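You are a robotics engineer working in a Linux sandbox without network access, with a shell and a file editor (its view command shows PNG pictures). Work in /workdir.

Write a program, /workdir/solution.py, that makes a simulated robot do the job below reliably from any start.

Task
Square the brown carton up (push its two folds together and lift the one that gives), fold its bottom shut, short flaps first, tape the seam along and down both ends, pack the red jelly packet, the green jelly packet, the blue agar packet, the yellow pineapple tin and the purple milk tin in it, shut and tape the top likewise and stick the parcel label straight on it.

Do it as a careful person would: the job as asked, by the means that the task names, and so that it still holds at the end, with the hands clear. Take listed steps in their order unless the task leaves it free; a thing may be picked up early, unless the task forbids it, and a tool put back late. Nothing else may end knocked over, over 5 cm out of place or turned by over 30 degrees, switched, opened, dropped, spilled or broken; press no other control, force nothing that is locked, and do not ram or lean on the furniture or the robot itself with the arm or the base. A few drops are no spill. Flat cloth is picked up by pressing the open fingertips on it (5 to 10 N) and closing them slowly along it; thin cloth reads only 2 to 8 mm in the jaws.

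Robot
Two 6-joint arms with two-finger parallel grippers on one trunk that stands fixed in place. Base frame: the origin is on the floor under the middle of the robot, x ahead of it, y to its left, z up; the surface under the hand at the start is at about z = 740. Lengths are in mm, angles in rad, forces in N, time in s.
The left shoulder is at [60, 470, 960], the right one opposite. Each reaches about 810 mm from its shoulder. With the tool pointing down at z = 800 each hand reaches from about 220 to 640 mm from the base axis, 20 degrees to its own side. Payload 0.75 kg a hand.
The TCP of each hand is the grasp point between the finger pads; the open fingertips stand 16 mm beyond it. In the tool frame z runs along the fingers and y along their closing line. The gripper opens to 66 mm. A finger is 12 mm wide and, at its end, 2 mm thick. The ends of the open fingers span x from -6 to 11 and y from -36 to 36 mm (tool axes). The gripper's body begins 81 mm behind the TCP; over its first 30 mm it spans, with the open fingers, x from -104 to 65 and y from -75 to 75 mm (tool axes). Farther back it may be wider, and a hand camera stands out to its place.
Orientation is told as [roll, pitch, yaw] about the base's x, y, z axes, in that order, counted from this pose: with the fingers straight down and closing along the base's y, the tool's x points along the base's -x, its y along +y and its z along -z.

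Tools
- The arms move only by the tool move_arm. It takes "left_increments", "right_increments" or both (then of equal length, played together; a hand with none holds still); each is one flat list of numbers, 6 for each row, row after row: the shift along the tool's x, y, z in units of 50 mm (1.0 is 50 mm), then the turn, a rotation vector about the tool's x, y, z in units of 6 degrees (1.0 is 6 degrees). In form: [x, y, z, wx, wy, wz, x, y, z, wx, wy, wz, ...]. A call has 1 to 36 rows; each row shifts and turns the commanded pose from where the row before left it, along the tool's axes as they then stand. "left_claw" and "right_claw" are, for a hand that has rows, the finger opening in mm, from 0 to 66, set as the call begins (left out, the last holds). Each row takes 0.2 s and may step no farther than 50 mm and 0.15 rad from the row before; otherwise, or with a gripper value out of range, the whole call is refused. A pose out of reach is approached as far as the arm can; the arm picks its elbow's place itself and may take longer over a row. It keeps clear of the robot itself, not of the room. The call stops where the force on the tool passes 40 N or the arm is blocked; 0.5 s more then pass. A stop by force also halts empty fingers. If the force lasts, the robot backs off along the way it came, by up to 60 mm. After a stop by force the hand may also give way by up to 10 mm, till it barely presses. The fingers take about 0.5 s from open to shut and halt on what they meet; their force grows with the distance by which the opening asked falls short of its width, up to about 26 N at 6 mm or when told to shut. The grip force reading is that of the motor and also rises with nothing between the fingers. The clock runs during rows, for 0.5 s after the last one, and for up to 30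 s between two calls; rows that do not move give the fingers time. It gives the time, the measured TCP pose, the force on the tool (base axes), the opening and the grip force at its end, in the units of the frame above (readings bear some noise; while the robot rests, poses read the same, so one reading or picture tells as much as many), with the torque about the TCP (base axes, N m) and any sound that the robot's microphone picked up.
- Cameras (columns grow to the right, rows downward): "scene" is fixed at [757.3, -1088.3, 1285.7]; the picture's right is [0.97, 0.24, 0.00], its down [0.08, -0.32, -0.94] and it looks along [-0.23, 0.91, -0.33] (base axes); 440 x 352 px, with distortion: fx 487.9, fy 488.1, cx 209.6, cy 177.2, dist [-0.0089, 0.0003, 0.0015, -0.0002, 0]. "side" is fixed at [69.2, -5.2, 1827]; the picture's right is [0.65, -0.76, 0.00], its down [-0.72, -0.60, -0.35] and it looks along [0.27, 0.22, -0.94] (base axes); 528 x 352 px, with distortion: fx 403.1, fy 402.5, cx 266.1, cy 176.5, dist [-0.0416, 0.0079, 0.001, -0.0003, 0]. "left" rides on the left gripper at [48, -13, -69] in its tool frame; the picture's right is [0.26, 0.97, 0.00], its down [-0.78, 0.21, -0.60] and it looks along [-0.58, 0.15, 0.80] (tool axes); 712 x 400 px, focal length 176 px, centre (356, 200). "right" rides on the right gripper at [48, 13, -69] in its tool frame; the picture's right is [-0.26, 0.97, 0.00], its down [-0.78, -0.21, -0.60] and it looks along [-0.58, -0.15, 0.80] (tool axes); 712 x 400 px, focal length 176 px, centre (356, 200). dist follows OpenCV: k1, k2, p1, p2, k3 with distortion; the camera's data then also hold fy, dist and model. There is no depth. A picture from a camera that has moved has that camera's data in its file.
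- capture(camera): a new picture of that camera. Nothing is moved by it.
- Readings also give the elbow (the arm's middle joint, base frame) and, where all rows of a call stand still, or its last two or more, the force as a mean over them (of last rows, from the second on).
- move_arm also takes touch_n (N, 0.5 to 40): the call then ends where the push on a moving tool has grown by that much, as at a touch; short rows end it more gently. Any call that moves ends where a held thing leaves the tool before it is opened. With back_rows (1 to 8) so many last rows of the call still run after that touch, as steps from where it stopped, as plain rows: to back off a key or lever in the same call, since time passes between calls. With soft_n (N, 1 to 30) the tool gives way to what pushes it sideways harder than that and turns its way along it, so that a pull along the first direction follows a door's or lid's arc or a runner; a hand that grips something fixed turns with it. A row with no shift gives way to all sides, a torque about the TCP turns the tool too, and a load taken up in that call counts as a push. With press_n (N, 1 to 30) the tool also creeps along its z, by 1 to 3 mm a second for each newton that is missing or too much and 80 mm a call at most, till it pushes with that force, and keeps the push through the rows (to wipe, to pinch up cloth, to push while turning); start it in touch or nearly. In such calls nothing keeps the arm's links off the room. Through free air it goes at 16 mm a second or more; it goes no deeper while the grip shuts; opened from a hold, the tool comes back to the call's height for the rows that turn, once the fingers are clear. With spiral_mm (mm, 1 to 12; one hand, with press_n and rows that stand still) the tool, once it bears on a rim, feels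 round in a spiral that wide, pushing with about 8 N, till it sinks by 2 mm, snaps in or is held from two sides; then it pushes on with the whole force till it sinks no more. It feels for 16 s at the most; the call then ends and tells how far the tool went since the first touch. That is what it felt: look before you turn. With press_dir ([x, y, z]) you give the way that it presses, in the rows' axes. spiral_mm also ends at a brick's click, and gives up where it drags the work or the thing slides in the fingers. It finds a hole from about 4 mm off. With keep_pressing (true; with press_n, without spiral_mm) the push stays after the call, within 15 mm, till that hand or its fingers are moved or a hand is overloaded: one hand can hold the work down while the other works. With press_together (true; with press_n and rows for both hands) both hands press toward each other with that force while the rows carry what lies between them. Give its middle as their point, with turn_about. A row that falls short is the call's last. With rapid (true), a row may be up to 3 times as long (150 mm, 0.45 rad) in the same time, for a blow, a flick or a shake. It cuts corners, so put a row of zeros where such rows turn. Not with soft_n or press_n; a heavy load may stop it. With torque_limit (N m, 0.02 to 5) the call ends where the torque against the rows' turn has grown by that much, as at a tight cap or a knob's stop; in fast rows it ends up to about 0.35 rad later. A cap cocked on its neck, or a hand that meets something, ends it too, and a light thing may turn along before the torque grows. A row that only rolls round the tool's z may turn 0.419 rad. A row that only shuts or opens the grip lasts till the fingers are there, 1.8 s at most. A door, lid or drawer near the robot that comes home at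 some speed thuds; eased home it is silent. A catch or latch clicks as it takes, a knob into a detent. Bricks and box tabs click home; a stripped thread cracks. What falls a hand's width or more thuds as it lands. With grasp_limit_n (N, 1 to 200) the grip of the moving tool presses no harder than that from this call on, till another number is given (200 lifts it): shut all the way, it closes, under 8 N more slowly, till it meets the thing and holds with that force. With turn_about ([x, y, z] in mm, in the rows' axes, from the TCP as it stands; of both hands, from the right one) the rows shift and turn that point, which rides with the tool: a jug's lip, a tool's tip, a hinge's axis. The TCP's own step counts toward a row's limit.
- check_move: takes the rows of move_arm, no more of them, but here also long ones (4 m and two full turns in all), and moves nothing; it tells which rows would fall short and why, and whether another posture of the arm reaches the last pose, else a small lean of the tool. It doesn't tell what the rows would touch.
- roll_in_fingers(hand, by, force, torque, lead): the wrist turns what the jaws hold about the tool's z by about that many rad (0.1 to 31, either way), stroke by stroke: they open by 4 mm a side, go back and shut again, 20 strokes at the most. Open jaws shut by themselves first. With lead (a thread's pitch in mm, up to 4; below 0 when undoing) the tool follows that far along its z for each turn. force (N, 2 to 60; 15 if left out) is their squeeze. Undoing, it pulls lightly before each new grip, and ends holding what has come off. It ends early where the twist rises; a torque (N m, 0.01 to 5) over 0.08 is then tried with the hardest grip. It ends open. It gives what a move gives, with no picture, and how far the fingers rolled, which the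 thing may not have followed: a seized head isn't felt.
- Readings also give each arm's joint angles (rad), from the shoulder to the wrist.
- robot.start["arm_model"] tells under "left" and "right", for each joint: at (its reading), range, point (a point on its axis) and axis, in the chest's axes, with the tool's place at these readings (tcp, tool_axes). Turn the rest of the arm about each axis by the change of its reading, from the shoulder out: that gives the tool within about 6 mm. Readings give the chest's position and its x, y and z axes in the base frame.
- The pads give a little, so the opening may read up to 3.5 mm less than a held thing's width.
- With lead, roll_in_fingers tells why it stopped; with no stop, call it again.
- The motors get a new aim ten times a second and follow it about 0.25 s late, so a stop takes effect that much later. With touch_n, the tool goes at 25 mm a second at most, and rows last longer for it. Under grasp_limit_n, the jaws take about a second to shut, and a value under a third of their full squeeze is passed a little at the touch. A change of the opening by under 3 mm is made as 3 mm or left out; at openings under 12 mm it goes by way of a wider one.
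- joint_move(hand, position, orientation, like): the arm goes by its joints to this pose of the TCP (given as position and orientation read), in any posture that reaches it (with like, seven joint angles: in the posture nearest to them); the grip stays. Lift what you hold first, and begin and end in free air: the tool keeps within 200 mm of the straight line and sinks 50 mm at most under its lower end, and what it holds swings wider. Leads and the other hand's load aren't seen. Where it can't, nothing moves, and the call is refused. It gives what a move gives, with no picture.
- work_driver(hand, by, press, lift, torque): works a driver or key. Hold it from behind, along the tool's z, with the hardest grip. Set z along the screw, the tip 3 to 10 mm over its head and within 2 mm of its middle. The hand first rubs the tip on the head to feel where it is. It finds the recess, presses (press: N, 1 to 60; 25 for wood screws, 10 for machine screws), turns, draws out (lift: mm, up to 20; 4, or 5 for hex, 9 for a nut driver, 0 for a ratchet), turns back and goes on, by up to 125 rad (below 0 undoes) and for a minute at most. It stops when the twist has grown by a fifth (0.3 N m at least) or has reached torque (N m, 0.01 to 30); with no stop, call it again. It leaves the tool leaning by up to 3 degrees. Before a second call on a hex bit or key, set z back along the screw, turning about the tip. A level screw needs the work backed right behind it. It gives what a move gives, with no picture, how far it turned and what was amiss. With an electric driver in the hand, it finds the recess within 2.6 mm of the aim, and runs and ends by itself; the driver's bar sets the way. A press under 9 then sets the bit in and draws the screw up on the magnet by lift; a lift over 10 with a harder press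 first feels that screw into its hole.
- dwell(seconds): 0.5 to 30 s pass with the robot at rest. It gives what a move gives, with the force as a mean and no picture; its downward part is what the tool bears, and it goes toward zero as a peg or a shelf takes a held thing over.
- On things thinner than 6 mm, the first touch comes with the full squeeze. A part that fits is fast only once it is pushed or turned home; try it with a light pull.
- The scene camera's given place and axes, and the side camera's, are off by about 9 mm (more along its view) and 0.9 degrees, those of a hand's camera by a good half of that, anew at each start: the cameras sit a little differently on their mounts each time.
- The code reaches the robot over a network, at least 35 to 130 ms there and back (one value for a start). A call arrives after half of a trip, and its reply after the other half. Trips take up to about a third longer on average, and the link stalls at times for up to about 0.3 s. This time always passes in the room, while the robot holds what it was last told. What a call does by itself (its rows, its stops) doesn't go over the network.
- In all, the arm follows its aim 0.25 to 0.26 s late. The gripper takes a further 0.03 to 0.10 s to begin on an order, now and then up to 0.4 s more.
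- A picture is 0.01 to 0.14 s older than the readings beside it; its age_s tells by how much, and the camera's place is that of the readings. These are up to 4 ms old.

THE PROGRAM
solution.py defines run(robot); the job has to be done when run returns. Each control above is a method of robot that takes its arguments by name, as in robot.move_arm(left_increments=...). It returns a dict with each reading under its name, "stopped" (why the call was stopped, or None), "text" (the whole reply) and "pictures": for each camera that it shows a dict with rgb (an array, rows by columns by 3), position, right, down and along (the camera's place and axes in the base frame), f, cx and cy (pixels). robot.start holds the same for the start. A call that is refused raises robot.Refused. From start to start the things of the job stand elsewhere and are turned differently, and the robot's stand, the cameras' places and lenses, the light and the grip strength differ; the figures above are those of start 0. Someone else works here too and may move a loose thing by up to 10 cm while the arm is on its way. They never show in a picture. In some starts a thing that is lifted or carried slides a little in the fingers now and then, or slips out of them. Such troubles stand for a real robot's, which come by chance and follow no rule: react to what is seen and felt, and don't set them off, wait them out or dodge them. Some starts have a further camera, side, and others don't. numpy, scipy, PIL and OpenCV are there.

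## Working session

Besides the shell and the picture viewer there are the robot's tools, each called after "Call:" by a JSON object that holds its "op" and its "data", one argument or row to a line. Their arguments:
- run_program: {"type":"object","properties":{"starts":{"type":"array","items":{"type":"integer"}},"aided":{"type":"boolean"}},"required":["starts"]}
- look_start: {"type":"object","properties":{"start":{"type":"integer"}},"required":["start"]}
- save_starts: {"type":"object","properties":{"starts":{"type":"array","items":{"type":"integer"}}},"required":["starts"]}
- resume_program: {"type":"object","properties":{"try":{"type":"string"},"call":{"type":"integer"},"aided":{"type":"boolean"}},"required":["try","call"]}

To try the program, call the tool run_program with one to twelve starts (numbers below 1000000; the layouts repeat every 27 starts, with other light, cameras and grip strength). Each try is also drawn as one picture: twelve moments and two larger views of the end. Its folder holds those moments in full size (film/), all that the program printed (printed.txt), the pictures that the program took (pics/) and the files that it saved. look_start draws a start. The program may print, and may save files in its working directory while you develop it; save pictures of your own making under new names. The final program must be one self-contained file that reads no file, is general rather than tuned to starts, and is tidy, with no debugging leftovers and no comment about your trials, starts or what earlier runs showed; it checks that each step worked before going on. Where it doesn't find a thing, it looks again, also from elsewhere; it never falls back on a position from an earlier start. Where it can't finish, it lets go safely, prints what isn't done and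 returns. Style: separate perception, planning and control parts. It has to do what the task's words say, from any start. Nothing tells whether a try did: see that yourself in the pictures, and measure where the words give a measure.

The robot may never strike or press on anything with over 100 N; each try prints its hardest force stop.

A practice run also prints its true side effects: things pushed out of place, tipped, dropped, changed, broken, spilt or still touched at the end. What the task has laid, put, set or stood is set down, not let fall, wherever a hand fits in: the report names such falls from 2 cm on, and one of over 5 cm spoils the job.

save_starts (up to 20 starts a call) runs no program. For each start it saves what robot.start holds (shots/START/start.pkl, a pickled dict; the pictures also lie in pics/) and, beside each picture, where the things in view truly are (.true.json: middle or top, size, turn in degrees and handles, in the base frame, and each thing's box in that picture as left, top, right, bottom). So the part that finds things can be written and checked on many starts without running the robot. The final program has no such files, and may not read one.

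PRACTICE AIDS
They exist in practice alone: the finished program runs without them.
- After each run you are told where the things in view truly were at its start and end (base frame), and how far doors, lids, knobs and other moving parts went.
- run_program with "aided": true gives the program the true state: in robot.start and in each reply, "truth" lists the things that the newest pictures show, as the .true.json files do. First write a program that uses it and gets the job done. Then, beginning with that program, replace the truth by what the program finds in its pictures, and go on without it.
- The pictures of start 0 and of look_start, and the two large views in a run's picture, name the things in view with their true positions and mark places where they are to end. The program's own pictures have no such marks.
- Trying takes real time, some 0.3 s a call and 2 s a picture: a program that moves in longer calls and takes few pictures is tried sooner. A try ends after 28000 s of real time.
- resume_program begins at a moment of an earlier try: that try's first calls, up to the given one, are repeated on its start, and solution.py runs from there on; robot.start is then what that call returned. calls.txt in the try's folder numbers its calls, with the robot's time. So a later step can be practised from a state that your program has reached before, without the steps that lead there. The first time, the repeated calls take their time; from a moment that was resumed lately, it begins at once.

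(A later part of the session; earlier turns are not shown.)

```bash
cd /workdir && sed -n 1,380p prog/4_job.py
```

```text
# ======================================================================================
# The job
# ======================================================================================

OPEN = 66
GENTLE, LIGHT, FIRM = 10, 12, 200
BUMP = 20
TRIES = 3
FLAT = 8
UPRIGHT, SPLAYED, AJAR, SHUT = (0,) * 4, (-45,) * 4, (55, 85, 55, 85), (90,) * 4
HALF_FOLDED = [(near, short, far, short) for short in (75, -45) for near, far in product((55, 0, -45), repeat=2)]


class Job:
    """The steps, each of which looks before it acts and checks what it did."""

    def __init__(self, robot):
        self.calibration = Calibration()
        self.arms = Arms(robot, self.calibration)
        self.carton = self.box = self.label = self.gun = self.gun_home = self.gun_place = self.hold = None
        self.shear, self.flaps, self.flipped, self.gun_astray = 2.0, UPRIGHT, False, False
        self.goods, self.views, self.set_down = {}, [], None

    def steps(self):
        return (('find the things', self.survey), ('lay the tape gun ready', self.park_gun),
                ('square the carton up', self.square), ('stand it up', self.stand_up),
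                ('fold its bottom shut', self.fold_bottom), ('tape the bottom', self.tape),
                ('turn the box over', self.turn_box), ('pack the goods', self.fill),
                ('fold the top shut', self.fold_top), ('tape the top', self.tape),
                ('put the tape gun back', self.return_gun), ('stick the label on', self.stick_label))

    # ---- Trying and letting go ---------------------------------------------------------

    def repeat(self, failure, act, done, tries=TRIES):
        """Call act(number) till done() tells that it has worked, and give what that told."""
        for number in range(tries):
            try:
                act(number)
            except Mishap:
                self.let_go()
            result = done()
            if result:
                return result
        raise Trouble(failure)

    def let_go(self):
        """Set down what a hand still holds, open both and lift them clear."""
        arms = self.arms
        for _ in range(TRIES):
            with suppress(Mishap):
                if self.set_down:
                    self.set_down()
                break
        self.set_down = None
        for hand in HANDS:
            arms.carry(hand)
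        with suppress(Mishap):
            arms.stay(HANDS, 4, claw=OPEN)
        for hand in sorted(HANDS, key=lambda h: -arms.pose(h).p[2]):
            with suppress(Mishap):
                arms.move({hand: getting_clear(hand, arms.goal(hand), 260)}, step=15)
            with suppress(Mishap):
                arms.jump(hand, for_hand(hand, REST))

    # ---- Looking -----------------------------------------------------------------------

    def look(self, ways, height=0):
        self.arms.travel(ways, height, claw=OPEN)
        self.views = [self.arms.view(hand) for hand in ways]
        return self.views

    def sweep(self, postures, height=0, hands=HANDS):
        """Pictures from the hands in a series of postures."""
        return [view for n, q in enumerate(postures)
                for view in self.look({hand: at_joints(hand, q) for hand in hands}, 0 if n else height)]

    def search(self, find, glances, height, tries=len(GLANCES)):
        """Look from one place after another till find(views) gives something."""
        for number in range(tries):
            with suppress(Mishap):
                found = find(self.look(glances(number), height))
                if found:
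                    return found
        return None

    def follow_up(self, find, glances, spot, height):
        """Look at a thing from close by till it is seen where it was expected; None if it is lost."""
        for _ in range(TRIES):
            expected, spot = spot, self.search(lambda views: find(views, spot), lambda n: glances(spot, n), height)
            if not spot or spot.distance(expected) < 20:
                return spot
        return None

    def close_in(self, sought, find, glances, spot, height):
        """Follow a thing up; if it is lost, sweep the table for it."""
        for _ in range(TRIES):
            found = self.follow_up(find, glances, spot, height)
            if found:
                return found
            spot = next(iter(sought.guess(self.sweep(LOOKOUTS, 290))), spot)
        raise Trouble(f'the {sought.name} is not to be found')

    def survey(self):
        def act(number):
            postures = [q + vec(-0.12 * number, 0, 0, 0, 0, 0) for q in SURVEY]
            for hand in HANDS:
                self.arms.jump(hand, for_hand(hand, postures[0]))
            views = self.sweep(postures)
            self.carton = calibrate(views, self.calibration)
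            self.gun = likeliest(views, sought_gun(False))
            self.label = likeliest(views, sought_label())
            self.goods = {good: likeliest(views, sought_good(good), self.gun if good.kind == 'red' else None)
                          for good in GOODS}
            self.arms.rest(*HANDS)

        def likeliest(views, sought, avoid=None):
            return next(iter(sought.guess(views, avoid=avoid)), None)

        def done():
            return all((self.carton, self.gun, self.label, *self.goods.values()))
        self.repeat('not all of them are to be seen', act, done)

    # ---- The tape gun on the table -----------------------------------------------------

    def see_gun(self):
        def find(views, spot):
            found = find_gun(views, spot, self.flipped)
            if found:
                self.flipped = found[1]
            return found and found[0]

        def glances(spot, number):
            handle = spot.at(95 if self.flipped else -75, 0, GUN_AXIS)
            return {'right': glance(handle, aim(spot.yaw, 0), (0, 0, 90), number)}
        found = not self.gun_astray and self.follow_up(find, glances, self.gun, 200)
        if found:
            self.gun = found
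        else:
            self.seek_gun()

    def seek_gun(self):
        """Look for the gun from high up; one that stands on its roll is tipped onto its side."""
        self.gun_astray = True
        for swing in (0, 0.15, -0.2) * 2:
            with suppress(Mishap):
                postures = [q + vec(swing, 0, 0, 0, 0, 0) for q in LOOKOUTS]
                lie, pose = find_fallen_gun(self.sweep(postures, 290, ['right']))
                if lie and lie.flat:
                    self.gun, self.flipped = Spot(*pose[1][:2], wrap(heading(pose[0][:, 1]) - 90)), lie.flipped
                    return
                if lie:
                    self.tip_gun_over(gun_tipping(*pose, self.gun_place or self.gun))
        raise Trouble('the tape gun cannot be found lying flat')

    def tip_gun_over(self, ways):
        arms = self.arms
        arms.travel({'right': ways[0]}, 290, claw=56)
        arms.move({'right': ways[1]}, step=5, touch=BUMP)
        arms.stay(['right'], 7, claw=0, grip=FIRM)
        arms.move({'right': ways[2:-1]}, step=10)
        arms.stay(['right'], 4, claw=56)
        arms.move({'right': ways[-1]}, step=12)

    def check_gun(self):
        if not 15 < self.arms.gap('right') < 27:
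            raise Mishap('the fingers do not hold the tape gun')

    def gun_lies(self, flipped, spot, distance):
        return self.flipped == flipped and self.gun.distance(spot) < distance and abs(self.gun.yaw - spot.yaw) < 18

    def grasp_gun(self, ways):
        """Take the handle lightly, so that the gun can swing in the fingers."""
        self.arms.travel({'right': ways[0]}, 290 if self.gun_astray else 0, claw=52)
        self.arms.move({'right': ways[1:]}, step=10)
        self.gun_astray = True
        self.arms.stay(['right'], 9, claw=0, grip=LIGHT)
        self.check_gun()
        self.arms.carry('right', Load(GUN_WEIGHT / 3))

    def lower_gun(self, laying, spot, flipped, rescue=False):
        """Feel for the table with the roller, let the gun swing down and let go of it.

        laying(slid) gives the ways for a gun that has slid so far through the fingers.
        """
        arms, touch, slid = self.arms, raised(laying(0)[0], 7 if flipped else 0), 0
        self.check_gun()
        if rescue:
            arms.move({'left': getting_clear('left', arms.goal('left'), 290)}, step=15)
            arms.move({'right': over_the_top('right', arms.goal('right'), raised(touch, 105), 390)}, step=20)
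        else:
            arms.move({'right': raised(touch, 50)}, step=20)
        try:
            arms.move({'right': touch}, step=5, touch=BUMP)
        except Stopped:
            self.check_gun()
            slid = np.clip((arms.pose('right').p[2] - touch.p[2]) / sin(65), 0, 85)
        arms.carry('right', Load(GUN_WEIGHT / 3))
        arms.move({'right': laying(slid)[1:]}, step=15, claw=0, grip=LIGHT)
        self.check_gun()
        self.gun, self.flipped, self.set_down, self.gun_astray = spot, flipped, None, False
        arms.carry('right')
        arms.stay(['right'], 4, claw=55)
        arms.shift('right', Z * 60)

    def turn_gun_over(self, flipped, target):
        """Turn the gun end over end till it lies at target, flipped or not."""
        def act(number):
            over = not self.flipped
            approach, raising, leaving = gun_picking(for_the_wrist(self.gun), self.flipped)
            lay_down = partial(self.lower_gun, partial(gun_laying, target, over), target, over)
            self.grasp_gun(approach)
            arms.move({'right': raising}, step=15)
            arms.stay(['right'], 3, claw=0, grip=FIRM)
            arms.carry('right', Load(GUN_WEIGHT))
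            self.set_down = partial(lay_down, rescue=True)
            arms.move({'right': leaving}, step=20)
            lay_down()

        def done():
            self.see_gun()
            return self.gun_lies(flipped, target, 28)
        arms = self.arms
        self.repeat('the tape gun cannot be turned over', act, done, 2 * TRIES)

    def ready_gun(self):
        self.see_gun()
        if not self.gun_lies(True, self.gun_place, 60):
            self.turn_gun_over(True, self.gun_place)

    def park_gun(self):
        self.see_gun()
        self.gun_home, self.gun_place = self.gun, gun_park(self.goods.values())
        self.turn_gun_over(True, self.gun_place)
        self.arms.rest('right')

    def return_gun(self):
        self.arms.rest('left')
        self.see_gun()
        self.turn_gun_over(False, gun_return(self.gun_home))
        self.arms.rest('right')

    # ---- Setting the carton up ---------------------------------------------------------

    def see_lying(self):
        middle = self.carton.shifted(u=WIDTH / 2 * cos(self.shear))
        top = 40 + 0.8 * WIDTH * sin(self.shear)
        found = self.search(lambda views: find_lying(views, self.carton, self.shear),
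                            lambda n: box_glance(middle, top, n), 260)
        if not found:
            raise Trouble('the carton is not to be found')
        self.carton, self.shear = found.spot, found.values[3]

    def bring_carton(self):
        """Drag the flat carton to where both arms reach its folds."""
        def act(number):
            arms.travel(pressing_flat(self.carton, 40), 160, claw=40)
            arms.move(pressing_flat(self.carton, 10, -4 * Z), step=8, hold=1)
            arms.move(dragging(self.carton, place), step=10, spin=3)
            self.carton = place
            arms.move({hand: [replace(way, push=-2 * Z), raised(way, 40)]
                       for hand, way in pressing_flat(place, 10).items()}, step=12)

        def done():
            self.see_lying()
            return self.carton.distance(place) < 20 and abs(self.carton.yaw - place.yaw) < 8
        arms, place = self.arms, squaring_place(self.goods.values())
        if not done():
            self.repeat('the carton cannot be brought within reach', act, done, TRIES + 1)

    def corner(self, hand):
        posture = self.arms.pose(hand)
        return posture.p + posture.R @ CORNER

    def span(self):
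        return np.linalg.norm(self.corner('left') - self.corner('right'))

    def take_folds(self, poke):
        """Fingertips jam when they slide on the table, so the left hand hovers as it closes up."""
        arms, upright = self.arms, (3, poke[1])
        for apart in (12, 19):
            beside = flat_folds(self.carton, upright, 0, apart=apart, down=1)
            arms.travel({hand: raised(way, 30) for hand, way in beside.items()}, 160, claw=56)
            arms.move(beside, step=8, hold=1)
            if all(arms.pose(hand).p[2] < beside[hand].p[2] + 6 for hand in HANDS):
                break
        hover = arms.pose('left').p[2] - beside['left'].p[2] + 2.5
        stop = self.carton.local(self.corner('right'))[0]
        spot = self.carton.shifted(u=stop - LENGTH / 2 - WIDTH)
        pushing = flat_folds(spot, upright, 5)['left']
        arms.move({'left': [raised(beside['left'], hover + 1), replace(pushing, p=pushing.p + Z * hover)]},
                  step=5, hold=2)
        fold = spot.shifted(u=spot.local(self.corner('left'))[0] + LENGTH / 2)
        landed = flat_folds(fold, poke, 0, apart=2, down=1)['left']
        arms.move({'left': [raised(landed, hover + 2), landed]}, step=5, spin=4, hold=1)
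        self.carton = spot.toward(fold, 0.5)
        arms.move(flat_folds(self.carton, poke, 8, down=1), hold=2)

    def break_open(self, poke):
        """Push the flat carton's folds together and lift the right one till it gives."""
        self.take_folds(poke)
        arms, spot = self.arms, self.carton
        near = self.carton = replace(spot, x=385)
        arms.move(both([flat_folds(spot.toward(near, k), poke, 8, k) for k in (0.1, 0.4, 0.7, 1)]), step=10, hold=1)
        flat = self.span()
        for squeeze in range(11, 30, 2):
            arms.move(flat_folds(near, poke, squeeze, 1), hold=1)
            if self.span() < flat - 8:
                self.shear = 45
                return
        arms.move(both([flat_folds(near, poke, 7, k) for k in (1, 0.6, 0.3, 0)]), step=10)
        arms.move(flat_folds(near, poke, 0, apart=14), step=8)
        raise Mishap('the fold does not give')

    def take_open_folds(self):
        beside = open_folds(self.carton, self.shear, 0, 0, 12)
        self.arms.travel({hand: raised(way, 30) for hand, way in beside.items()}, 200, claw=56)
        self.arms.move(beside, step=8)

    def square(self):
        def act(number):
            if self.shear < FLAT:
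                self.bring_carton()
            for hand in HANDS:
                arms.carry(hand, Load(contact=CORNER))
            if self.shear < FLAT:
                self.break_open(POKES[number % len(POKES)])
            else:
                self.take_open_folds()
            arms.move(pushing_open(self.carton, self.shear), step=7)
            arms.move(overbending(self.carton, place, self.shear), step=8, hold=3)
            arms.move(letting_out(place), step=8)
            self.carton, self.shear = place, 80
            for hand in HANDS:
                arms.carry(hand)

        def done():
            self.see_lying()
            return self.shear > 55
        arms, place = self.arms, tube_place(self.goods.values(), self.label)
        self.repeat('the carton does not open', act, done, 2 * TRIES)

    def pinch_flaps(self):
        self.arms.stay(HANDS, 7, claw=0, grip=LIGHT)
        if min(map(self.arms.gap, HANDS)) < BOARD / 3:
            raise Mishap('the fingers missed a flap')

    def stand_up(self):
        def act(number):
            if number:
                self.see_lying()
                if self.shear < 55:
                    self.square()
            tube = self.carton.shifted(u=WIDTH / 2 * cos(self.shear))
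            ways = to_lying_flaps(tube)
            arms.travel(ways[0], 260, claw=40)
            arms.move(both(ways[1:-1]))
            arms.move(ways[-1], step=10)
            self.pinch_flaps()
            arms.move(tumbling(tube, STOOD_UP), step=15)
            arms.move(pinch(STOOD_UP, STANDING - 2, tilt=-25), step=5)
            arms.stay(HANDS, 4, claw=20)
            self.box = Box(STOOD_UP, STANDING)
            self.carry_box()
        arms, self.box = self.arms, Box(STOOD_UP, STANDING)
        self.repeat('the carton does not stand', act, lambda: self.sees_box(UPRIGHT))

    # ---- The opened box ----------------------------------------------------------------

    def sees_box(self, *looks, kind='card', hands=HANDS, afar=False):
        """Look for the box, its upper flaps at about one of these sets of angles; update its place and theirs."""
        box = self.box
        top = box.top + FLAP * max(0, cos(np.abs(looks[0]).min()))

        def glances(number):
            ways = box_glance(box.spot, top, number, afar)
            return {hand: ways[hand] for hand in hands}
        found = self.search(lambda views: find_box(views, box.spot, box.middle, looks, kind), glances, top + 45)
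        if found:
```

```bash
cd /workdir && sed -n 380,720p prog/4_job.py
```

```text
        if found:
            self.box, self.flaps = replace(box, spot=found.spot), tuple(found.values[4:])
        return bool(found)

    def see_box(self, *looks, **options):
        if not self.sees_box(*looks, **options):
            raise Trouble('the box is not to be found')

    def carry_box(self):
        """The fingers stand open astride the upright short flaps: take the box to the work place."""
        arms, start, middle = self.arms, self.box.spot, self.box.middle
        arms.move(pinch(start, middle))
        self.pinch_flaps()
        arms.move(carrying(start, WORK, middle), step=10)
        self.box = Box(WORK, middle)
        arms.move(pinch(WORK, middle - 2), step=5)
        arms.stay(HANDS, 4, claw=30)
        arms.move(pinch(WORK, middle, beyond=45))

    def box_is_near(self, distance, angle):
        return self.box.spot.distance(WORK) < distance and abs(self.box.spot.yaw - WORK.yaw) < angle

    def centre_box(self, flaps, distance=18, angle=6, kind='card'):
        """Bring the box back to the work place if it has strayed from it."""
        def act(number):
            box = self.box
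            if flaps == UPRIGHT:
                arms.travel(pinch(box.spot, box.middle, beyond=50), box.top + 120, claw=44)
                self.carry_box()
            elif flaps == SPLAYED:
                arms.travel(in_corners(box.spot, 130, 32), CARRYING, claw=4)
                arms.move(sliding(box.spot, WORK), step=7)
            else:
                ways = shifting(box, WORK)
                arms.travel(ways[0], box.top + 120, claw=OPEN)
                arms.move(both(ways[1:]), step=8)
            self.box = replace(box, spot=WORK)

        def done():
            self.see_box(flaps, kind=kind)
            return self.box_is_near(distance, angle)
        arms = self.arms
        if not self.box_is_near(distance, angle):
            self.repeat('the box cannot be brought to the work place', act, done)

    def fold_bottom(self):
        def short_flaps(number):
            self.centre_box(self.flaps if number else UPRIGHT)
            arms.travel(firsts(self.box.straddling(OVER_SHORT_FLAP)), 255, claw=OPEN)
            arms.move(self.box.straddling(SHORT_FLAP_IN), step=12)
            arms.stay(HANDS, 11, claw=0, grip=LIGHT)
            arms.stay(HANDS, 4, claw=50)
            arms.move(self.box.straddling(OFF_SHORT_FLAP), step=15)

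        def short_flaps_down():
            self.see_box(*((0, right, 0, left) for right in (90, 10) for left in (90, 10)))
            return min(self.flaps[1::2]) > 74

        def long_flaps(number):
            self.centre_box(self.flaps, 30, 8)
            outside = {hand: outside_long(self.box, hand, 100, 56) for hand in HANDS}
            arms.travel(firsts(outside), 270, claw=4)
            arms.move(outside, step=15)
            arms.move({hand: folding_long(self.box, hand, 0) for hand in HANDS}, step=7)
            self.let_long_flaps_go()
        arms = self.arms
        self.repeat('the short flaps do not stay down', short_flaps, short_flaps_down)
        self.repeat('the long flaps do not fold', long_flaps, self.long_flaps_folded)

    def let_long_flaps_go(self):
        self.arms.wait(5)
        self.arms.move({hand: off_long(self.box, hand) for hand in HANDS}, step=10)

    def long_flaps_folded(self):
        self.see_box(AJAR, *HALF_FOLDED)
        return min(self.flaps[::2]) > 38 and min(self.flaps[1::2]) > 45

    # ---- Taping ------------------------------------------------------------------------

    def take_gun(self):
        """Pick the gun up and see how it lies in the fingers."""
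        arms = self.arms
        self.ready_gun()
        self.grasp_gun(to_handle(self.gun, True, TAPE_GRIP))
        taking = gun_taking(self.gun)
        arms.move({'right': taking[1:-1]}, step=15)
        arms.stay(['right'], 3, claw=0, grip=FIRM)
        arms.move({'right': taking[-1]}, step=15)
        arms.carry('right', Load(GUN_WEIGHT, GUN_MIDDLE))
        self.set_down = partial(self.put_gun_down, rescue=True)
        arms.move({'right': [raised(taking[-1], 40), gun_upright(self.gun), SHOWING_GUN]}, step=20, hold=1)
        self.hold = self.search(lambda views: find_hold(views, arms.pose('right')), gun_glance, 290, TRIES)
        self.check_gun()
        if not self.hold or not fit_to_tape(self.hold):
            raise Mishap('the gun lies badly in the fingers')
        arms.carry('right', Load(GUN_WEIGHT, GUN_MIDDLE, self.hold.roller))

    def put_gun_down(self, rescue=False):
        self.lower_gun(lambda slid: gun_taking(self.gun_place, slid)[::-1], self.gun_place, True, rescue)

    def draw_tape(self, number):
        def roll(states, **options):
            arms.move({'right': rolling(box, self.hold, states)}, **options)
        arms, box = self.arms, self.box
        onto_first_end, up_first_end = on_first_end(arms.grip('right'), number)
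        arms.travel({'left': landing(box)[0]}, box.top + 100, claw=OPEN)
        arms.move({'left': landing(box)[1:]}, step=6, spin=3.5)
        roll(to_first_end(box))
        roll(onto_first_end, step=5, hold=3)
        swing = swing_after(arms.lag('right') @ box.spot.U)
        roll(up_first_end, step=6)
        self.hold = self.hold.swung(swing)
        roll(OVER_FIRST_EDGE, step=6)
        roll(ONTO_SEAM, step=4, hold=2)
        roll(SEAM_START, step=7)
        arms.move({'left': making_way(box)}, step=10)
        roll(ALONG_SEAM, step=7)
        arms.move({'left': steadying(box)[:2]}, step=15)
        arms.move({'left': steadying(box)[2:]}, step=4)
        roll(DOWN_SECOND_END, step=5)
        roll(CUTTING, step=5, spin=3)
        roll(OFF_SECOND_END, step=15)
        arms.move({'left': steadying(box)[1::-1]}, step=12)

    def tape(self):
        def act(number):
            kind = 'taped card' if number else 'card'
            self.centre_box(self.flaps, 35, 8, kind)
            self.take_gun()
            self.see_box(self.flaps, kind=kind, hands=['left'])
            self.draw_tape(number)
            self.arms.move({'right': gun_upright(self.gun_place)}, step=20)
            self.put_gun_down()

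        def done():
            if self.gun_astray:
                self.ready_gun()
            self.see_box(SHUT, AJAR, kind='taped card')
            box, views = self.box, self.views

            def taped(more):
                views.extend(more)
                return seam_is_taped(views, box.spot, box.top) and ends_are_taped(views, box.spot, box.top)
            shut = np.mean(self.flaps[::2]) > 66
            return shut and self.search(taped, lambda n: end_glances(box, n), box.top + 45, 2)
        self.repeat('the tape does not hold', act, done, 2 * TRIES)

    # ---- Turning the box over and filling it -------------------------------------------

    def turn_box(self):
        def act(number):
            spot = self.box.spot
            ways = to_corners(spot)
            arms.travel(ways[0], 240, claw=OPEN)
            arms.move(both(ways[1:4]), spin=8)
            arms.move(both(ways[4:]), step=10)
            arms.move(by_corners(spot, STANDING, 0, 35, squeeze=12), hold=2)
            arms.move(turning_over(spot, WORK))
            self.box = replace(self.box, spot=turned_over(WORK))
            arms.move(by_corners(WORK, SITTING - 2, 180, -35, squeeze=12), step=5)
            arms.move(both(off_corners(WORK)[:2]), step=7)
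            arms.move(off_corners(WORK)[2])

        def done():
            """The outline is the same either way up, but the tape shows only on the shut side."""
            self.box = Box(self.box.spot, SITTING)
            self.see_box(UPRIGHT, kind='taped card')
            return not shows_tape(self.views, self.box.spot, STANDING + SITTING)
        arms = self.arms
        self.repeat('the box does not turn over', act, done)
        self.centre_box(UPRIGHT)

    def bend_out(self, long, start=20):
        ways = splaying(self.box, long, start)
        self.arms.travel(firsts(ways), 200, claw=4)
        self.arms.move({hand: w[1:-1] for hand, w in ways.items()}, step=8, hold=5)
        self.arms.move({hand: w[-1] for hand, w in ways.items()}, step=15)

    def splay(self):
        def act(number):
            self.bend_out(long=False)
            self.bend_out(long=True)

        def done():
            self.see_box(SPLAYED)
            return max(self.flaps) < -20
        self.repeat('the flaps do not stay out of the way', act, done)

    def see_good(self, good):
        def glances(spot, number):
            way = picking(good, spot, [])
            return {nearer_hand(spot): glance(way.p, way.R, (0, 0, 85), number)}
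        self.goods[good] = self.close_in(sought_good(good), lambda views, spot: find_good(views, good, spot),
                                         glances, self.goods[good], CARRYING)

    def pack(self, good):
        def act(number):
            nonlocal released
            released = False
            self.centre_box(SPLAYED, 30, 9)
            self.see_good(good)
            spot = self.goods[good]
            hand = nearer_hand(spot)
            others = {other: place for other, place in self.goods.items() if other != good}
            way = picking(good, spot, obstacles(others, self.label, self.gun, self.box))
            middle = way.R.T @ (spot.at(height=good.height / 2) - way.p) * (1, 0, 1)
            arms.travel({hand: drawn_back(way, 55)}, 120, claw=opening_for(good))
            arms.move({hand: way}, step=5, touch=BUMP)
            arms.stay([hand], 8, claw=0, grip=GENTLE)
            check_hold(hand)
            arms.carry(hand, Load(1))
            self.set_down = lambda: carry(hand, way)
            arms.move({hand: lifting(hand, way)}, step=30)
            self.see_box(SPLAYED, hands=[other for other in HANDS if other != hand], afar=True)
            if not self.box_is_near(45, 14):
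                raise Mishap('the box has moved')
            carry(hand, packing(self.box, good, middle))
            released = True

        def carry(hand, way):
            check_hold(hand)
            arms.move({hand: over_the_top(hand, arms.goal(hand), raised(way, 50), CARRYING)}, step=30, spin=7)
            arms.move({hand: way}, step=10)
            self.set_down = None
            arms.carry(hand)
            held = arms.gap(hand)
            arms.stay([hand], 3, claw=min(max(held, good.width) + 6, OPEN))
            if arms.gap(hand) < held + 2:
                raise Mishap('the fingers do not open')
            arms.move({hand: [drawn_back(way, 30), highest(hand, way, 190)]}, step=20)

        def check_hold(hand):
            if not -6 < arms.gap(hand) - good.width < 9:
                raise Mishap(f'the fingers do not hold the {good.name}')

        def done():
            self.see_box(SPLAYED, hands=[nearer_hand(self.goods[good])])
            box = self.box
            return shows_in_box(self.views, good, box.spot) or released and self.search(
                lambda views: shows_in_box(views, good, box.spot), lambda n: box_glance(box.spot, 150, n), 195)
        arms, released = self.arms, False
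        self.repeat(f'the {good.name} cannot be packed', act, done, 2 * TRIES)
        del self.goods[good]

    def fill(self):
        self.splay()
        for good in GOODS:
            self.pack(good)

    def hold_short_flaps(self):
        """They spring back, so the right hand stays on them."""
        arms, box = self.arms, self.box
        short = folding_short(box)
        arms.travel(firsts(short), 210, claw=4)
        arms.move({hand: ways[1] for hand, ways in short.items()})
        arms.move({hand: ways[2:] for hand, ways in short.items()}, step=10, hold=10)
        arms.move(off_short(box), step=15)
        arms.move({'right': bridging(box)[:2]}, claw=OPEN)
        arms.move({'right': bridging(box)[2:]}, step=8)

    def hold_far_flap(self):
        """A long flap that meets a short one's edge stops the hand, or pushes the box away."""
        arms = self.arms
        half_way, down = holding_far_long(self.box)
        arms.move({'left': to_far_long(self.box)}, step=20)
        before = arms.view('right')
        arms.move({'left': half_way}, step=8)
        if np.linalg.norm(arms.lag('left')) > 16 or has_slid(before, arms.view('right')):
            raise Mishap('a long flap jams')
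        arms.move({'left': down}, step=8)

    def fold_top(self):
        def act(number):
            if number:
                self.centre_box(self.flaps, 26, 6)
                self.bend_out(long=True, start=36)
                self.see_box(*HALF_FOLDED)
            self.hold_short_flaps()
            self.hold_far_flap()
            arms.move({'right': off_bridge(self.box)}, step=15)
            arms.move({'right': outside_long(self.box, 'right', 165, 20)[1]}, claw=4)
            arms.move({'right': folding_long(self.box, 'right', -60)}, step=8)
            self.let_long_flaps_go()
        arms = self.arms
        self.see_box(SPLAYED)
        self.centre_box(SPLAYED, 26, 6)
        self.repeat('the flaps do not fold', act, self.long_flaps_folded, TRIES + 1)

    # ---- The label ---------------------------------------------------------------------

    def see_label(self):
        def glances(spot, number):
            return {'left': glance(spot.at(height=FEEDER), aim(spot.yaw, 30), (0, 0, 90), number)}
        self.label = self.close_in(sought_label(), sought_label().find, glances, self.label, 220)

    def stick_label(self):
        def act(number):
            box = self.box
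            self.see_label()
            peel, lay = peeling(self.label), laying_label(box)
            arms.travel({'left': peel[0]}, 170, claw=24)
            arms.move({'left': peel[1]}, step=8)
            arms.stay(['left'], 8, claw=0, grip=FIRM)
            arms.move({'left': peel[2:]}, step=7)
            arms.move({'left': lay[0], 'right': ready_to_dab(box)}, claw={'right': 44})
            arms.move({'left': lay[1:5]}, step=5)
            arms.move({'right': raised(dabbing(box, 28)[0], 45)})
            arms.move({'right': dabbing(box, 28)}, step=5)
            arms.move({'left': lay[5]}, claw=12, hold=3)
            arms.move({'left': lay[6:]}, step=8)
            arms.move({'right': dabbing(box, -28)}, step=5)
            arms.shift('right', 100 * Z)

        def stuck():
            box = self.box
            sought = sought_label(box.top, range(-90, 90, 6))
            return self.search(lambda views: sought.find(views, box.spot),
                               lambda n: {'right': box_glance(box.spot, box.top, n)['right']}, box.top + 100, TRIES)
        arms = self.arms
        self.see_box(SHUT, kind='taped card')
        self.centre_box(SHUT, 35, 8, 'taped card')
        arms.rest('right')
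        label = self.repeat('the label is not on the box', act, stuck)
        arms.rest(*HANDS)
        if abs(wrap(label.yaw - self.box.spot.yaw, 0, 180)) > 10:
            raise Trouble('the label sticks askew')


def run(robot):
    job = Job(robot)
    steps = job.steps()
    for number, (name, step) in enumerate(steps):
        try:
            step()
        except (Trouble, ArithmeticError, ValueError) as trouble:
            job.let_go()
            print(f'Could not {name}: {trouble}.')
            print('Not done:', '; '.join(name for name, _ in steps[number:]) + '.')
            return
    print('The box is packed, taped and labelled.')
```

```bash
cd /workdir && cat prog/3_control.py; grep -n "^def \|^class \|^# ----" prog/2_plan.py
```

```text
# ======================================================================================
# Control
# ======================================================================================

JOINT_STIFFNESS = vec(75, 270, 200, 75, 150, 11) * 1000
MAX_ROWS = 36


class Stopped(Mishap):
    """The robot refused a move or ended it early."""


@dataclass
class Load:
    """What a hand carries, and the point at which it pushes (tool axes)."""
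    weight: float = 0.0
    middle: np.ndarray = field(default_factory=ZERO.copy)
    contact: np.ndarray = field(default_factory=ZERO.copy)


class Arm:
    """Turns true joint angles and wanted pushes into commands for one soft arm."""

    def __init__(self, hand, calibration):
        self.hand = hand
        self.calibration = calibration
        self.load = Load()
        self.command = self.goal = self.drag = None

    def true_joints(self, reply):
        return read_joints(reply, self.hand) + self.calibration.joints(self.hand)

    def reset(self, reply):
        """After a stop the arm is told to stay where it is."""
        self.goal, self.drag = Row(self.true_joints(reply), ZERO), np.zeros(6)
        self.command = self.command_for(self.goal)

    def lead(self, posture, q):
        """How far the command has to lie ahead to make up for sag and friction."""
        upper, fore = np.sin(q[1] + ELBOW_OFFSET), np.sin(q[1] + q[2])
        along = posture.axes @ np.cross(Z, posture.R[:, 2])
        across = posture.axes @ np.cross(Z, posture.R[:, 0])
        sag = vec(0, -17.3 * upper - 8.9 * fore - 3.4 * along[1], -6.9 * fore - 4.9 * along[2],
                  -6.8 * along[3] + 3.4 * across[3], -4.2 * along[4] + 2 * across[4], 0)
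        friction = vec(2, 6.5 + 13 * abs(upper), 7 + 2 * along[2], 3.5, 3.5, 3.5)
        return (sag + friction * self.drag) / 1000

    def command_for(self, row):
        posture = forward(self.hand, row.q)
        lift = self.load.weight * Z
        torque = (np.cross(posture.R @ self.load.contact, row.push)
                  + np.cross(posture.R @ self.load.middle, lift))
        give = posture.jacobian(posture.p).T @ np.r_[row.push + lift, torque] / JOINT_STIFFNESS
        q = row.q - self.calibration.joints(self.hand) + self.lead(posture, row.q) + give
        aimed = forward(self.hand, q)
        return aimed.p, aimed.R

    def advance(self, row):
        """The shift and turn, in the robot's units, that lead on to this row."""
        self.drag = np.clip(self.drag + (row.q - self.goal.q) / 0.004, -1, 1)
        (p0, R0), (p1, R1) = self.command, self.command_for(row)
        shift, spin = R0.T @ (p1 - p0), rotvec(R0.T @ R1)
        shift *= min(1, 49.5 / max(np.linalg.norm(shift), 1e-9))
        spin *= min(1, 0.148 / max(np.linalg.norm(spin), 1e-9))
        self.command, self.goal = (p0 + R0 @ shift, R0 @ turn(spin)), row
        return [*(shift / 50), *(spin / (6 * DEG))]


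class Arms:
    """Both arms: plays planned ways and tells how they went."""

    def __init__(self, robot, calibration):
        self.robot = robot
        self.reply = robot.start
        self.arm = {hand: Arm(hand, calibration) for hand in HANDS}
        self.reset()

    def reset(self):
        for arm in self.arm.values():
            arm.reset(self.reply)

    def call(self, control, **arguments):
        try:
            self.reply = control(**arguments)
            reason = self.reply['stopped'] or next((key for key in self.reply if 'out of reach' in key), None)
        except self.robot.Refused as refusal:
            reason = f'refused: {refusal}'
        if reason:
            self.reset()
            raise Stopped(reason)

    def pose(self, hand):
        return forward(hand, self.arm[hand].true_joints(self.reply))

    def goal(self, hand):
        row = self.arm[hand].goal
        posture = forward(hand, row.q)
        return Way(posture.p, posture.R, row.push, wrist_up=row.q[4] < 0)

    def lag(self, hand):
        """From where the hand should be to where it is."""
        return self.pose(hand).p - self.goal(hand).p

    def gap(self, hand):
        return self.reply[hand + '_finger_gap']

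    def grip(self, hand):
        return self.reply[hand + '_finger_force']

    def carry(self, hand, load=None):
        self.arm[hand].load = load or Load()

    def jump(self, hand, q):
        """A move by the joints, after which the commanded pose is known."""
        arm = self.arm[hand]
        arm.goal, arm.drag = Row(q, ZERO), np.zeros(6)
        p, R = arm.command = arm.command_for(arm.goal)
        like = np.insert(for_hand(hand, q), 2, 0.0)
        angles = Rotation.from_matrix(R @ DOWN).as_euler('xyz')
        self.call(self.robot.joint_move, hand=hand, position=p.tolist(), orientation=angles.tolist(),
                  like=like.tolist())

    def move(self, ways, step=25.0, spin=6.0, hold=0, claw=None, grip=None, touch=None):
        """Play ways ({hand: way or list}) together.

        claw is one opening or {hand: opening}; grip limits the squeeze; a push of touch stops the move.
        """
        rows = plan_rows({hand: self.arm[hand].goal for hand in ways}, ways, step, spin)
        options = {name: force for name, force in (('grasp_limit_n', grip), ('touch_n', touch)) if force}
        if claw is not None:
            openings = claw if isinstance(claw, dict) else dict.fromkeys(ways, claw)
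            options.update({hand + '_claw': float(gap) for hand, gap in openings.items()})
        rows += rows[-1:] * hold
        for first in range(0, len(rows), MAX_ROWS):
            for hand in ways:
                options[hand + '_increments'] = [float(x) for row in rows[first:first + MAX_ROWS]
                                                 for x in self.arm[hand].advance(row[hand])]
            self.call(self.robot.move_arm, **options)

    def travel(self, ways, height, claw=None):
        """Go to poses by way of a height over the table; a wrist that has to flip does so up there."""
        for hand, way in ways.items():
            if way.wrist_up != self.goal(hand).wrist_up:
                self.move({hand: highest(hand, self.goal(hand), height)})
                above = highest(hand, way, height)
                self.jump(hand, solve(hand, above.p, above.R, above.wrist_up))
        self.move({hand: over_the_top(hand, self.goal(hand), way, height) for hand, way in ways.items()},
                  step=40, spin=8, hold=1, claw=claw)

    def rest(self, *hands):
        self.travel({hand: at_joints(hand, REST) for hand in hands}, 290)

    def stay(self, hands, rows, claw=None, grip=None):
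        self.move({hand: self.goal(hand) for hand in hands}, hold=rows - 1, claw=claw, grip=grip)

    def shift(self, hand, by, **options):
        goal = self.goal(hand)
        self.move({hand: replace(goal, p=goal.p + by, push=ZERO)}, **options)

    def wait(self, seconds):
        self.call(self.robot.dwell, seconds=seconds)

    def view(self, hand):
        picture = self.robot.capture(camera=hand)['pictures'][hand]
        return View(hand, read_joints(self.reply, hand), self.gap(hand), picture, self.arm[hand].calibration)

6:# ---- From tool poses to rows of joint angles -------------------------------------------
9:class Way:
19:class Row:
27:def solve(hand, p, R, wrist_up):
34:def leg(hand, start, way):
48:def pieces(hand, a, b, step, spin):
55:def plan_rows(starts, ways, step, spin):
74:# ---- Ways that many steps share --------------------------------------------------------
76:def reaching(point, R, contact=(0, 0, TIP), push=ZERO, **options):
81:def raised(way, by):
85:def drawn_back(way, by):
89:def both(steps):
94:def firsts(ways):
98:def within_reach(hand, way):
103:def passable(hand, ways):
112:def highest(hand, way, height):
120:def getting_clear(hand, way, height):
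126:def over_the_top(hand, start, end, height):
131:def at_joints(hand, q):
151:def glance(point, R, ahead, number):
156:# ---- The tape gun on the table ---------------------------------------------------------
164:def gun_park(goods):
169:def gun_return(home):
174:def gun_held(spot, flipped, grip, rise=0.0, pitch=0.0, nearer=0.0, pad=PAD_HEIGHT):
184:def to_handle(spot, flipped, grip, pitch=0.0):
190:def for_the_wrist(spot):
196:def gun_raising(spot, flipped, pitch):
204:def gun_lifting(way):
209:def gun_picking(spot, flipped):
218:def gun_laying(spot, flipped, slid=0.0):
225:def gun_taking(spot, slid=0.0):
231:def gun_tipping(R, p, room):
245:def gun_upright(spot):
249:# ---- Squaring the carton and standing it up --------------------------------------------
256:def free_stretch(goods):
262:def squaring_place(goods):
268:def tube_place(goods, label):
272:def pressing_flat(spot, height, push=ZERO):
278:def dragging(start, end):
286:def squeezing(a, b, tilts, squeeze, apart=0.0, down=(0, 0), contacts=(CORNER, CORNER)):
294:def flat_folds(spot, poke, squeeze, lifted=0.0, apart=0.0, down=0.0):
305:def open_folds(spot, shear, tipped, squeeze, apart=0.0, down=0.0):
317:def pushing_open(spot, shear):
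322:def overbending(start, end, shear):
328:def letting_out(spot):
333:def pinch(spot, middle, tumble=90.0, tilt=24.0, beyond=0.0):
340:def to_lying_flaps(tube):
349:def tumbling(start, end):
354:def carrying(start, end, middle):
358:def in_corners(spot, height, inset, spread=0.0):
365:def sliding(start, end):
370:def box_glance(spot, top, number=0, afar=False):
377:# ---- Flaps -----------------------------------------------------------------------------
380:class Box:
414:def folding_long(box, hand, start):
421:def outside_long(box, hand, v, over):
427:def off_long(box, hand):
432:def splaying(box, long, start):
442:def on_short(box, hand, angle, radius):
447:def folding_short(box):
454:def off_short(box):
460:def bridging(box):
466:def to_far_long(box):
470:def holding_far_long(box):
476:def off_bridge(box):
482:# ---- Taping ----------------------------------------------------------------------------
495:def to_first_end(box):
500:def on_first_end(grip, number):
506:def swing_after(given):
511:def rolling(box, hold, states):
517:def landing(box):
524:def making_way(box):
529:def steadying(box):
536:def fit_to_tape(hold):
540:def gun_glance(number):
544:def end_glances(box, number):
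550:# ---- Turning the box over --------------------------------------------------------------
552:def by_corners(spot, middle, roll, pitch, apart=1.0, squeeze=0.0, spin=180.0):
565:def to_corners(spot):
571:def off_corners(spot):
576:def shifting(box, end):
584:def turning_over(start, end):
591:def turned_over(spot):
595:# ---- Packing ---------------------------------------------------------------------------
598:class Cell:
611:def nearer_hand(spot):
616:class Obstacle:
632:def obstacles(goods, label, gun_spot, box):
642:def hand_points(gap):
652:def opening_for(good):
656:def grasps(good, spot):
670:def picking(good, spot, around):
684:def lifting(hand, way):
689:def packing(box, good, middle):
696:# ---- The label -------------------------------------------------------------------------
701:def at_label(spot, u, height, tilt=70):
706:def peeling(label):
712:def laying_label(box):
720:def ready_to_dab(box):
724:def dabbing(box, u):
```

```bash
cd /workdir && sed -n 72,156p prog/2_plan.py; sed -n 595,696p prog/2_plan.py
```

```text
# ---- Ways that many steps share --------------------------------------------------------

def reaching(point, R, contact=(0, 0, TIP), push=ZERO, **options):
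    """The way that brings a point of the tool (the fingertips, unless told) to a point."""
    return Way(point - R @ vec(*contact), R, push, **options)


def raised(way, by):
    return replace(way, p=way.p + Z * by, push=ZERO)


def drawn_back(way, by):
    return replace(way, p=way.p - way.R[:, 2] * by, push=ZERO)


def both(steps):
    """A list of {hand: way} as {hand: list of ways}."""
    return {hand: [step[hand] for step in steps] for hand in steps[0]}


def firsts(ways):
    return {hand: series[0] for hand, series in ways.items()}


def within_reach(hand, way):
    q = inverse(hand, way.p, way.R, way.wrist_up)
    return q is not None and q[2] > 0.75


def passable(hand, ways):
    """Whether the arm can follow these ways, from the first one on."""
    try:
        plan_rows({hand: Row(solve(hand, ways[0].p, ways[0].R, False), ZERO)}, {hand: ways[1:]}, 10, 6)
    except Unreachable:
        return False
    return all(within_reach(hand, way) for way in ways)


def highest(hand, way, height):
    """The way raised to a height over the table, or as near to that as the arm reaches."""
    for rise in np.arange(TABLE + height - way.p[2], 0, -10):
        if within_reach(hand, raised(way, rise)):
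            return raised(way, rise)
    return raised(way, 0)


def getting_clear(hand, way, height):
    """Back along the fingers, as far as the arm reaches, and then up."""
    back = next((w for w in (drawn_back(way, by) for by in (50, 25)) if within_reach(hand, w)), raised(way, 0))
    return [back, highest(hand, back, height)]


def over_the_top(hand, start, end, height):
    """Up, across by the joints and down again."""
    return [highest(hand, start, height), replace(highest(hand, end, height), by_joints=True), end]


def at_joints(hand, q):
    """A way by the joints; q is given for the right arm and mirrored for the left."""
    posture = forward(hand, for_hand(hand, q))
    return Way(posture.p, posture.R, by_joints=True)


SURVEY = [vec(*q) for q in (
    (0.30, 0.05, 1.75, 0.00, 1.10, 0.10), (0.55, 0.11, 1.87, 0.18, 0.55, -0.43),
    (0.72, -0.09, 2.05, 0.79, 0.33, 0.36), (0.93, 0.12, 1.62, -0.14, 1.31, 1.07),
    (0.01, 0.64, 1.18, 1.06, 1.71, 1.90), (-0.14, 0.52, 1.46, 0.87, 1.63, -0.25),
    (-0.18, 0.58, 1.51, 0.98, 1.69, -1.77), (0.11, 0.52, 1.38, 0.47, 1.76, -2.81),
    (-0.01, -0.09, 2.47, 1.90, 0.55, -2.54), (0.76, 0.35, 1.36, -0.10, 1.14, -2.52),
    (0.35, 0.20, 1.55, 0.00, 1.20, -0.20))]

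REST = vec(0.25, -0.15, 1.75, 0.0, 1.25, 0.0)
LOOKOUTS = [REST + vec(swing, lean, -0.9 * lean, 0, 0.42 - 1.45 * lean, 0)
            for swing, leans in ((0.4, (0, 0.2, 0.4)), (-0.1, (0.4, 0.2, 0))) for lean in leans]
GLANCES = ((0, 0, 0), (70, 0, 50), (-70, 0, 50), (0, 80, 50), (0, -80, 50), (0, 0, 110))


def glance(point, R, ahead, number):
    """Looking at a point that lies ahead (tool axes); later glances come from other places."""
    return reaching(point, R, vec(*ahead) + GLANCES[number % len(GLANCES)])


# ---- The tape gun on the table ---------------------------------------------------------
# ---- Packing ---------------------------------------------------------------------------

@dataclass(frozen=True)
class Cell:
    """A good's place in the box, and how the hand tilts along it and leans off its wall."""
    u: float
    v: float
    tilt: float
    lean: float


CELLS = dict(zip(GOODS, (Cell(62, 33, 28, 19), Cell(62, -33, 28, -19), Cell(-66, -30, 8, -12),
                         Cell(-70, 32, 8, 19), Cell(-12, 15, 0, 15))))
CARRYING = 215.0


def nearer_hand(spot):
    return 'left' if spot.y > 0 else 'right'


@dataclass(frozen=True)
class Obstacle:
    """A block on the table that the hand has to keep out of."""
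    spot: Spot
    length: float
    width: float
    height: float

    def distance(self, points):
        local = (points - self.spot.at(height=self.height / 2)) @ about(Z, self.spot.yaw)
        beyond = np.abs(local) - vec(self.length, self.width, self.height) / 2
        return (np.linalg.norm(np.maximum(beyond, 0), axis=1) + np.minimum(beyond.max(1), 0)).min()


PLATFORM = Obstacle(Spot(100, 0, 0), 200, 1200, 115)


def obstacles(goods, label, gun_spot, box):
    return [Obstacle(spot, good.length, good.width, good.height) for good, spot in goods.items()] + [
        PLATFORM,
        Obstacle(label, LABEL_LENGTH + 10, LABEL_WIDTH + 10, FEEDER + 5),
        Obstacle(label.shifted(u=25), 128, 130, FEEDER + 5),
        Obstacle(gun_spot.shifted(v=17), 2 * GUN_END, 130, 2 * GUN_AXIS),
        Obstacle(box.spot, LENGTH + 120, WIDTH + 10, box.top + 65),
        Obstacle(box.spot, LENGTH + 10, WIDTH + 120, box.top + 65)]


def hand_points(gap):
    """Points on the outside of the fingers, the gripper's body and the camera (tool axes)."""
    fingers = [(x * np.interp(back, (-TIP, 81), (6, 22)),
                y * (gap / 2 + np.interp(back, (-TIP, 0, 20, 40, 81), (2, 8, 20, 28, 42))), -back)
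               for back in np.arange(-TIP, 81, 6) for x in (-1, 1) for y in (-1, 1)]
    body = [(x, y, z) for x in (-30, 0, 30) for y in (-75, -40, 0, 40, 75) for z in (-81, -115, -150)]
    ends = [(x, y, z - back) for x, z in ((-104, -85), (65, -62)) for y in (-30, 0, 30) for back in (0, 35, 70)]
    return np.array(fingers + body + ends)


def opening_for(good):
    return good.width + 11


def grasps(good, spot):
    """Ways to take a good, each with how far it is from the plainest one."""
    tilt = CELLS[good].tilt
    if good.lid:
        usual = -80 if nearer_hand(spot) == 'left' else -20
        options = [(aim(usual + swivel, tilt), 0, abs(swivel) / 30) for swivel in (0, 20, -20, 40, -40, 60)]
    else:
        options = [(about(spot.U, lean) @ aim(spot.yaw + half_turn, tilt + more), back * cos(half_turn),
                    abs(lean) / 12 + abs(more) / 10 + back / 20 + half_turn / 90)
                   for lean in (0, 10, -10, 20, -20) for more in (0, 10, -10) for back in (0, 10)
                   for half_turn in (0, 180)]
    return [(Way(spot.at(-back, 0, good.height - 1 + 12 * abs(R[2, 1])), R), oddness) for R, back, oddness in options]


def picking(good, spot, around):
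    """The plainest grasp that leaves the hand room among the obstacles around."""
    hand, points = nearer_hand(spot), hand_points(opening_for(good))

    def merit(grasp):
        way, oddness = grasp
        swept = np.vstack([points @ way.R.T + drawn_back(way, by).p for by in (0, 28, 55)])
        return min([7] + [obstacle.distance(swept) for obstacle in around]) - oddness
    for way, _ in sorted(grasps(good, spot), key=merit, reverse=True):
        if passable(hand, [drawn_back(way, 85), way, *lifting(hand, way)]):
            return way
    raise Unreachable(f'the {good.name} lies out of reach')


def lifting(hand, way):
    """Straight off the table, then back along the fingers and up past the flaps."""
    return [raised(way, 30), *getting_clear(hand, raised(way, 30), CARRYING)]


def packing(box, good, middle):
    """The way that sets a good into its cell; middle is the good's, in the tool's axes."""
    cell, spot = CELLS[good], box.spot
    height = FLOOR + good.height / 2 + good.width / 2 * sin(abs(cell.lean)) + 3
    return reaching(spot.at(cell.u, cell.v, height), about(spot.U, cell.lean) @ aim(spot.yaw, cell.tilt), middle)


# ---- The label -------------------------------------------------------------------------
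```

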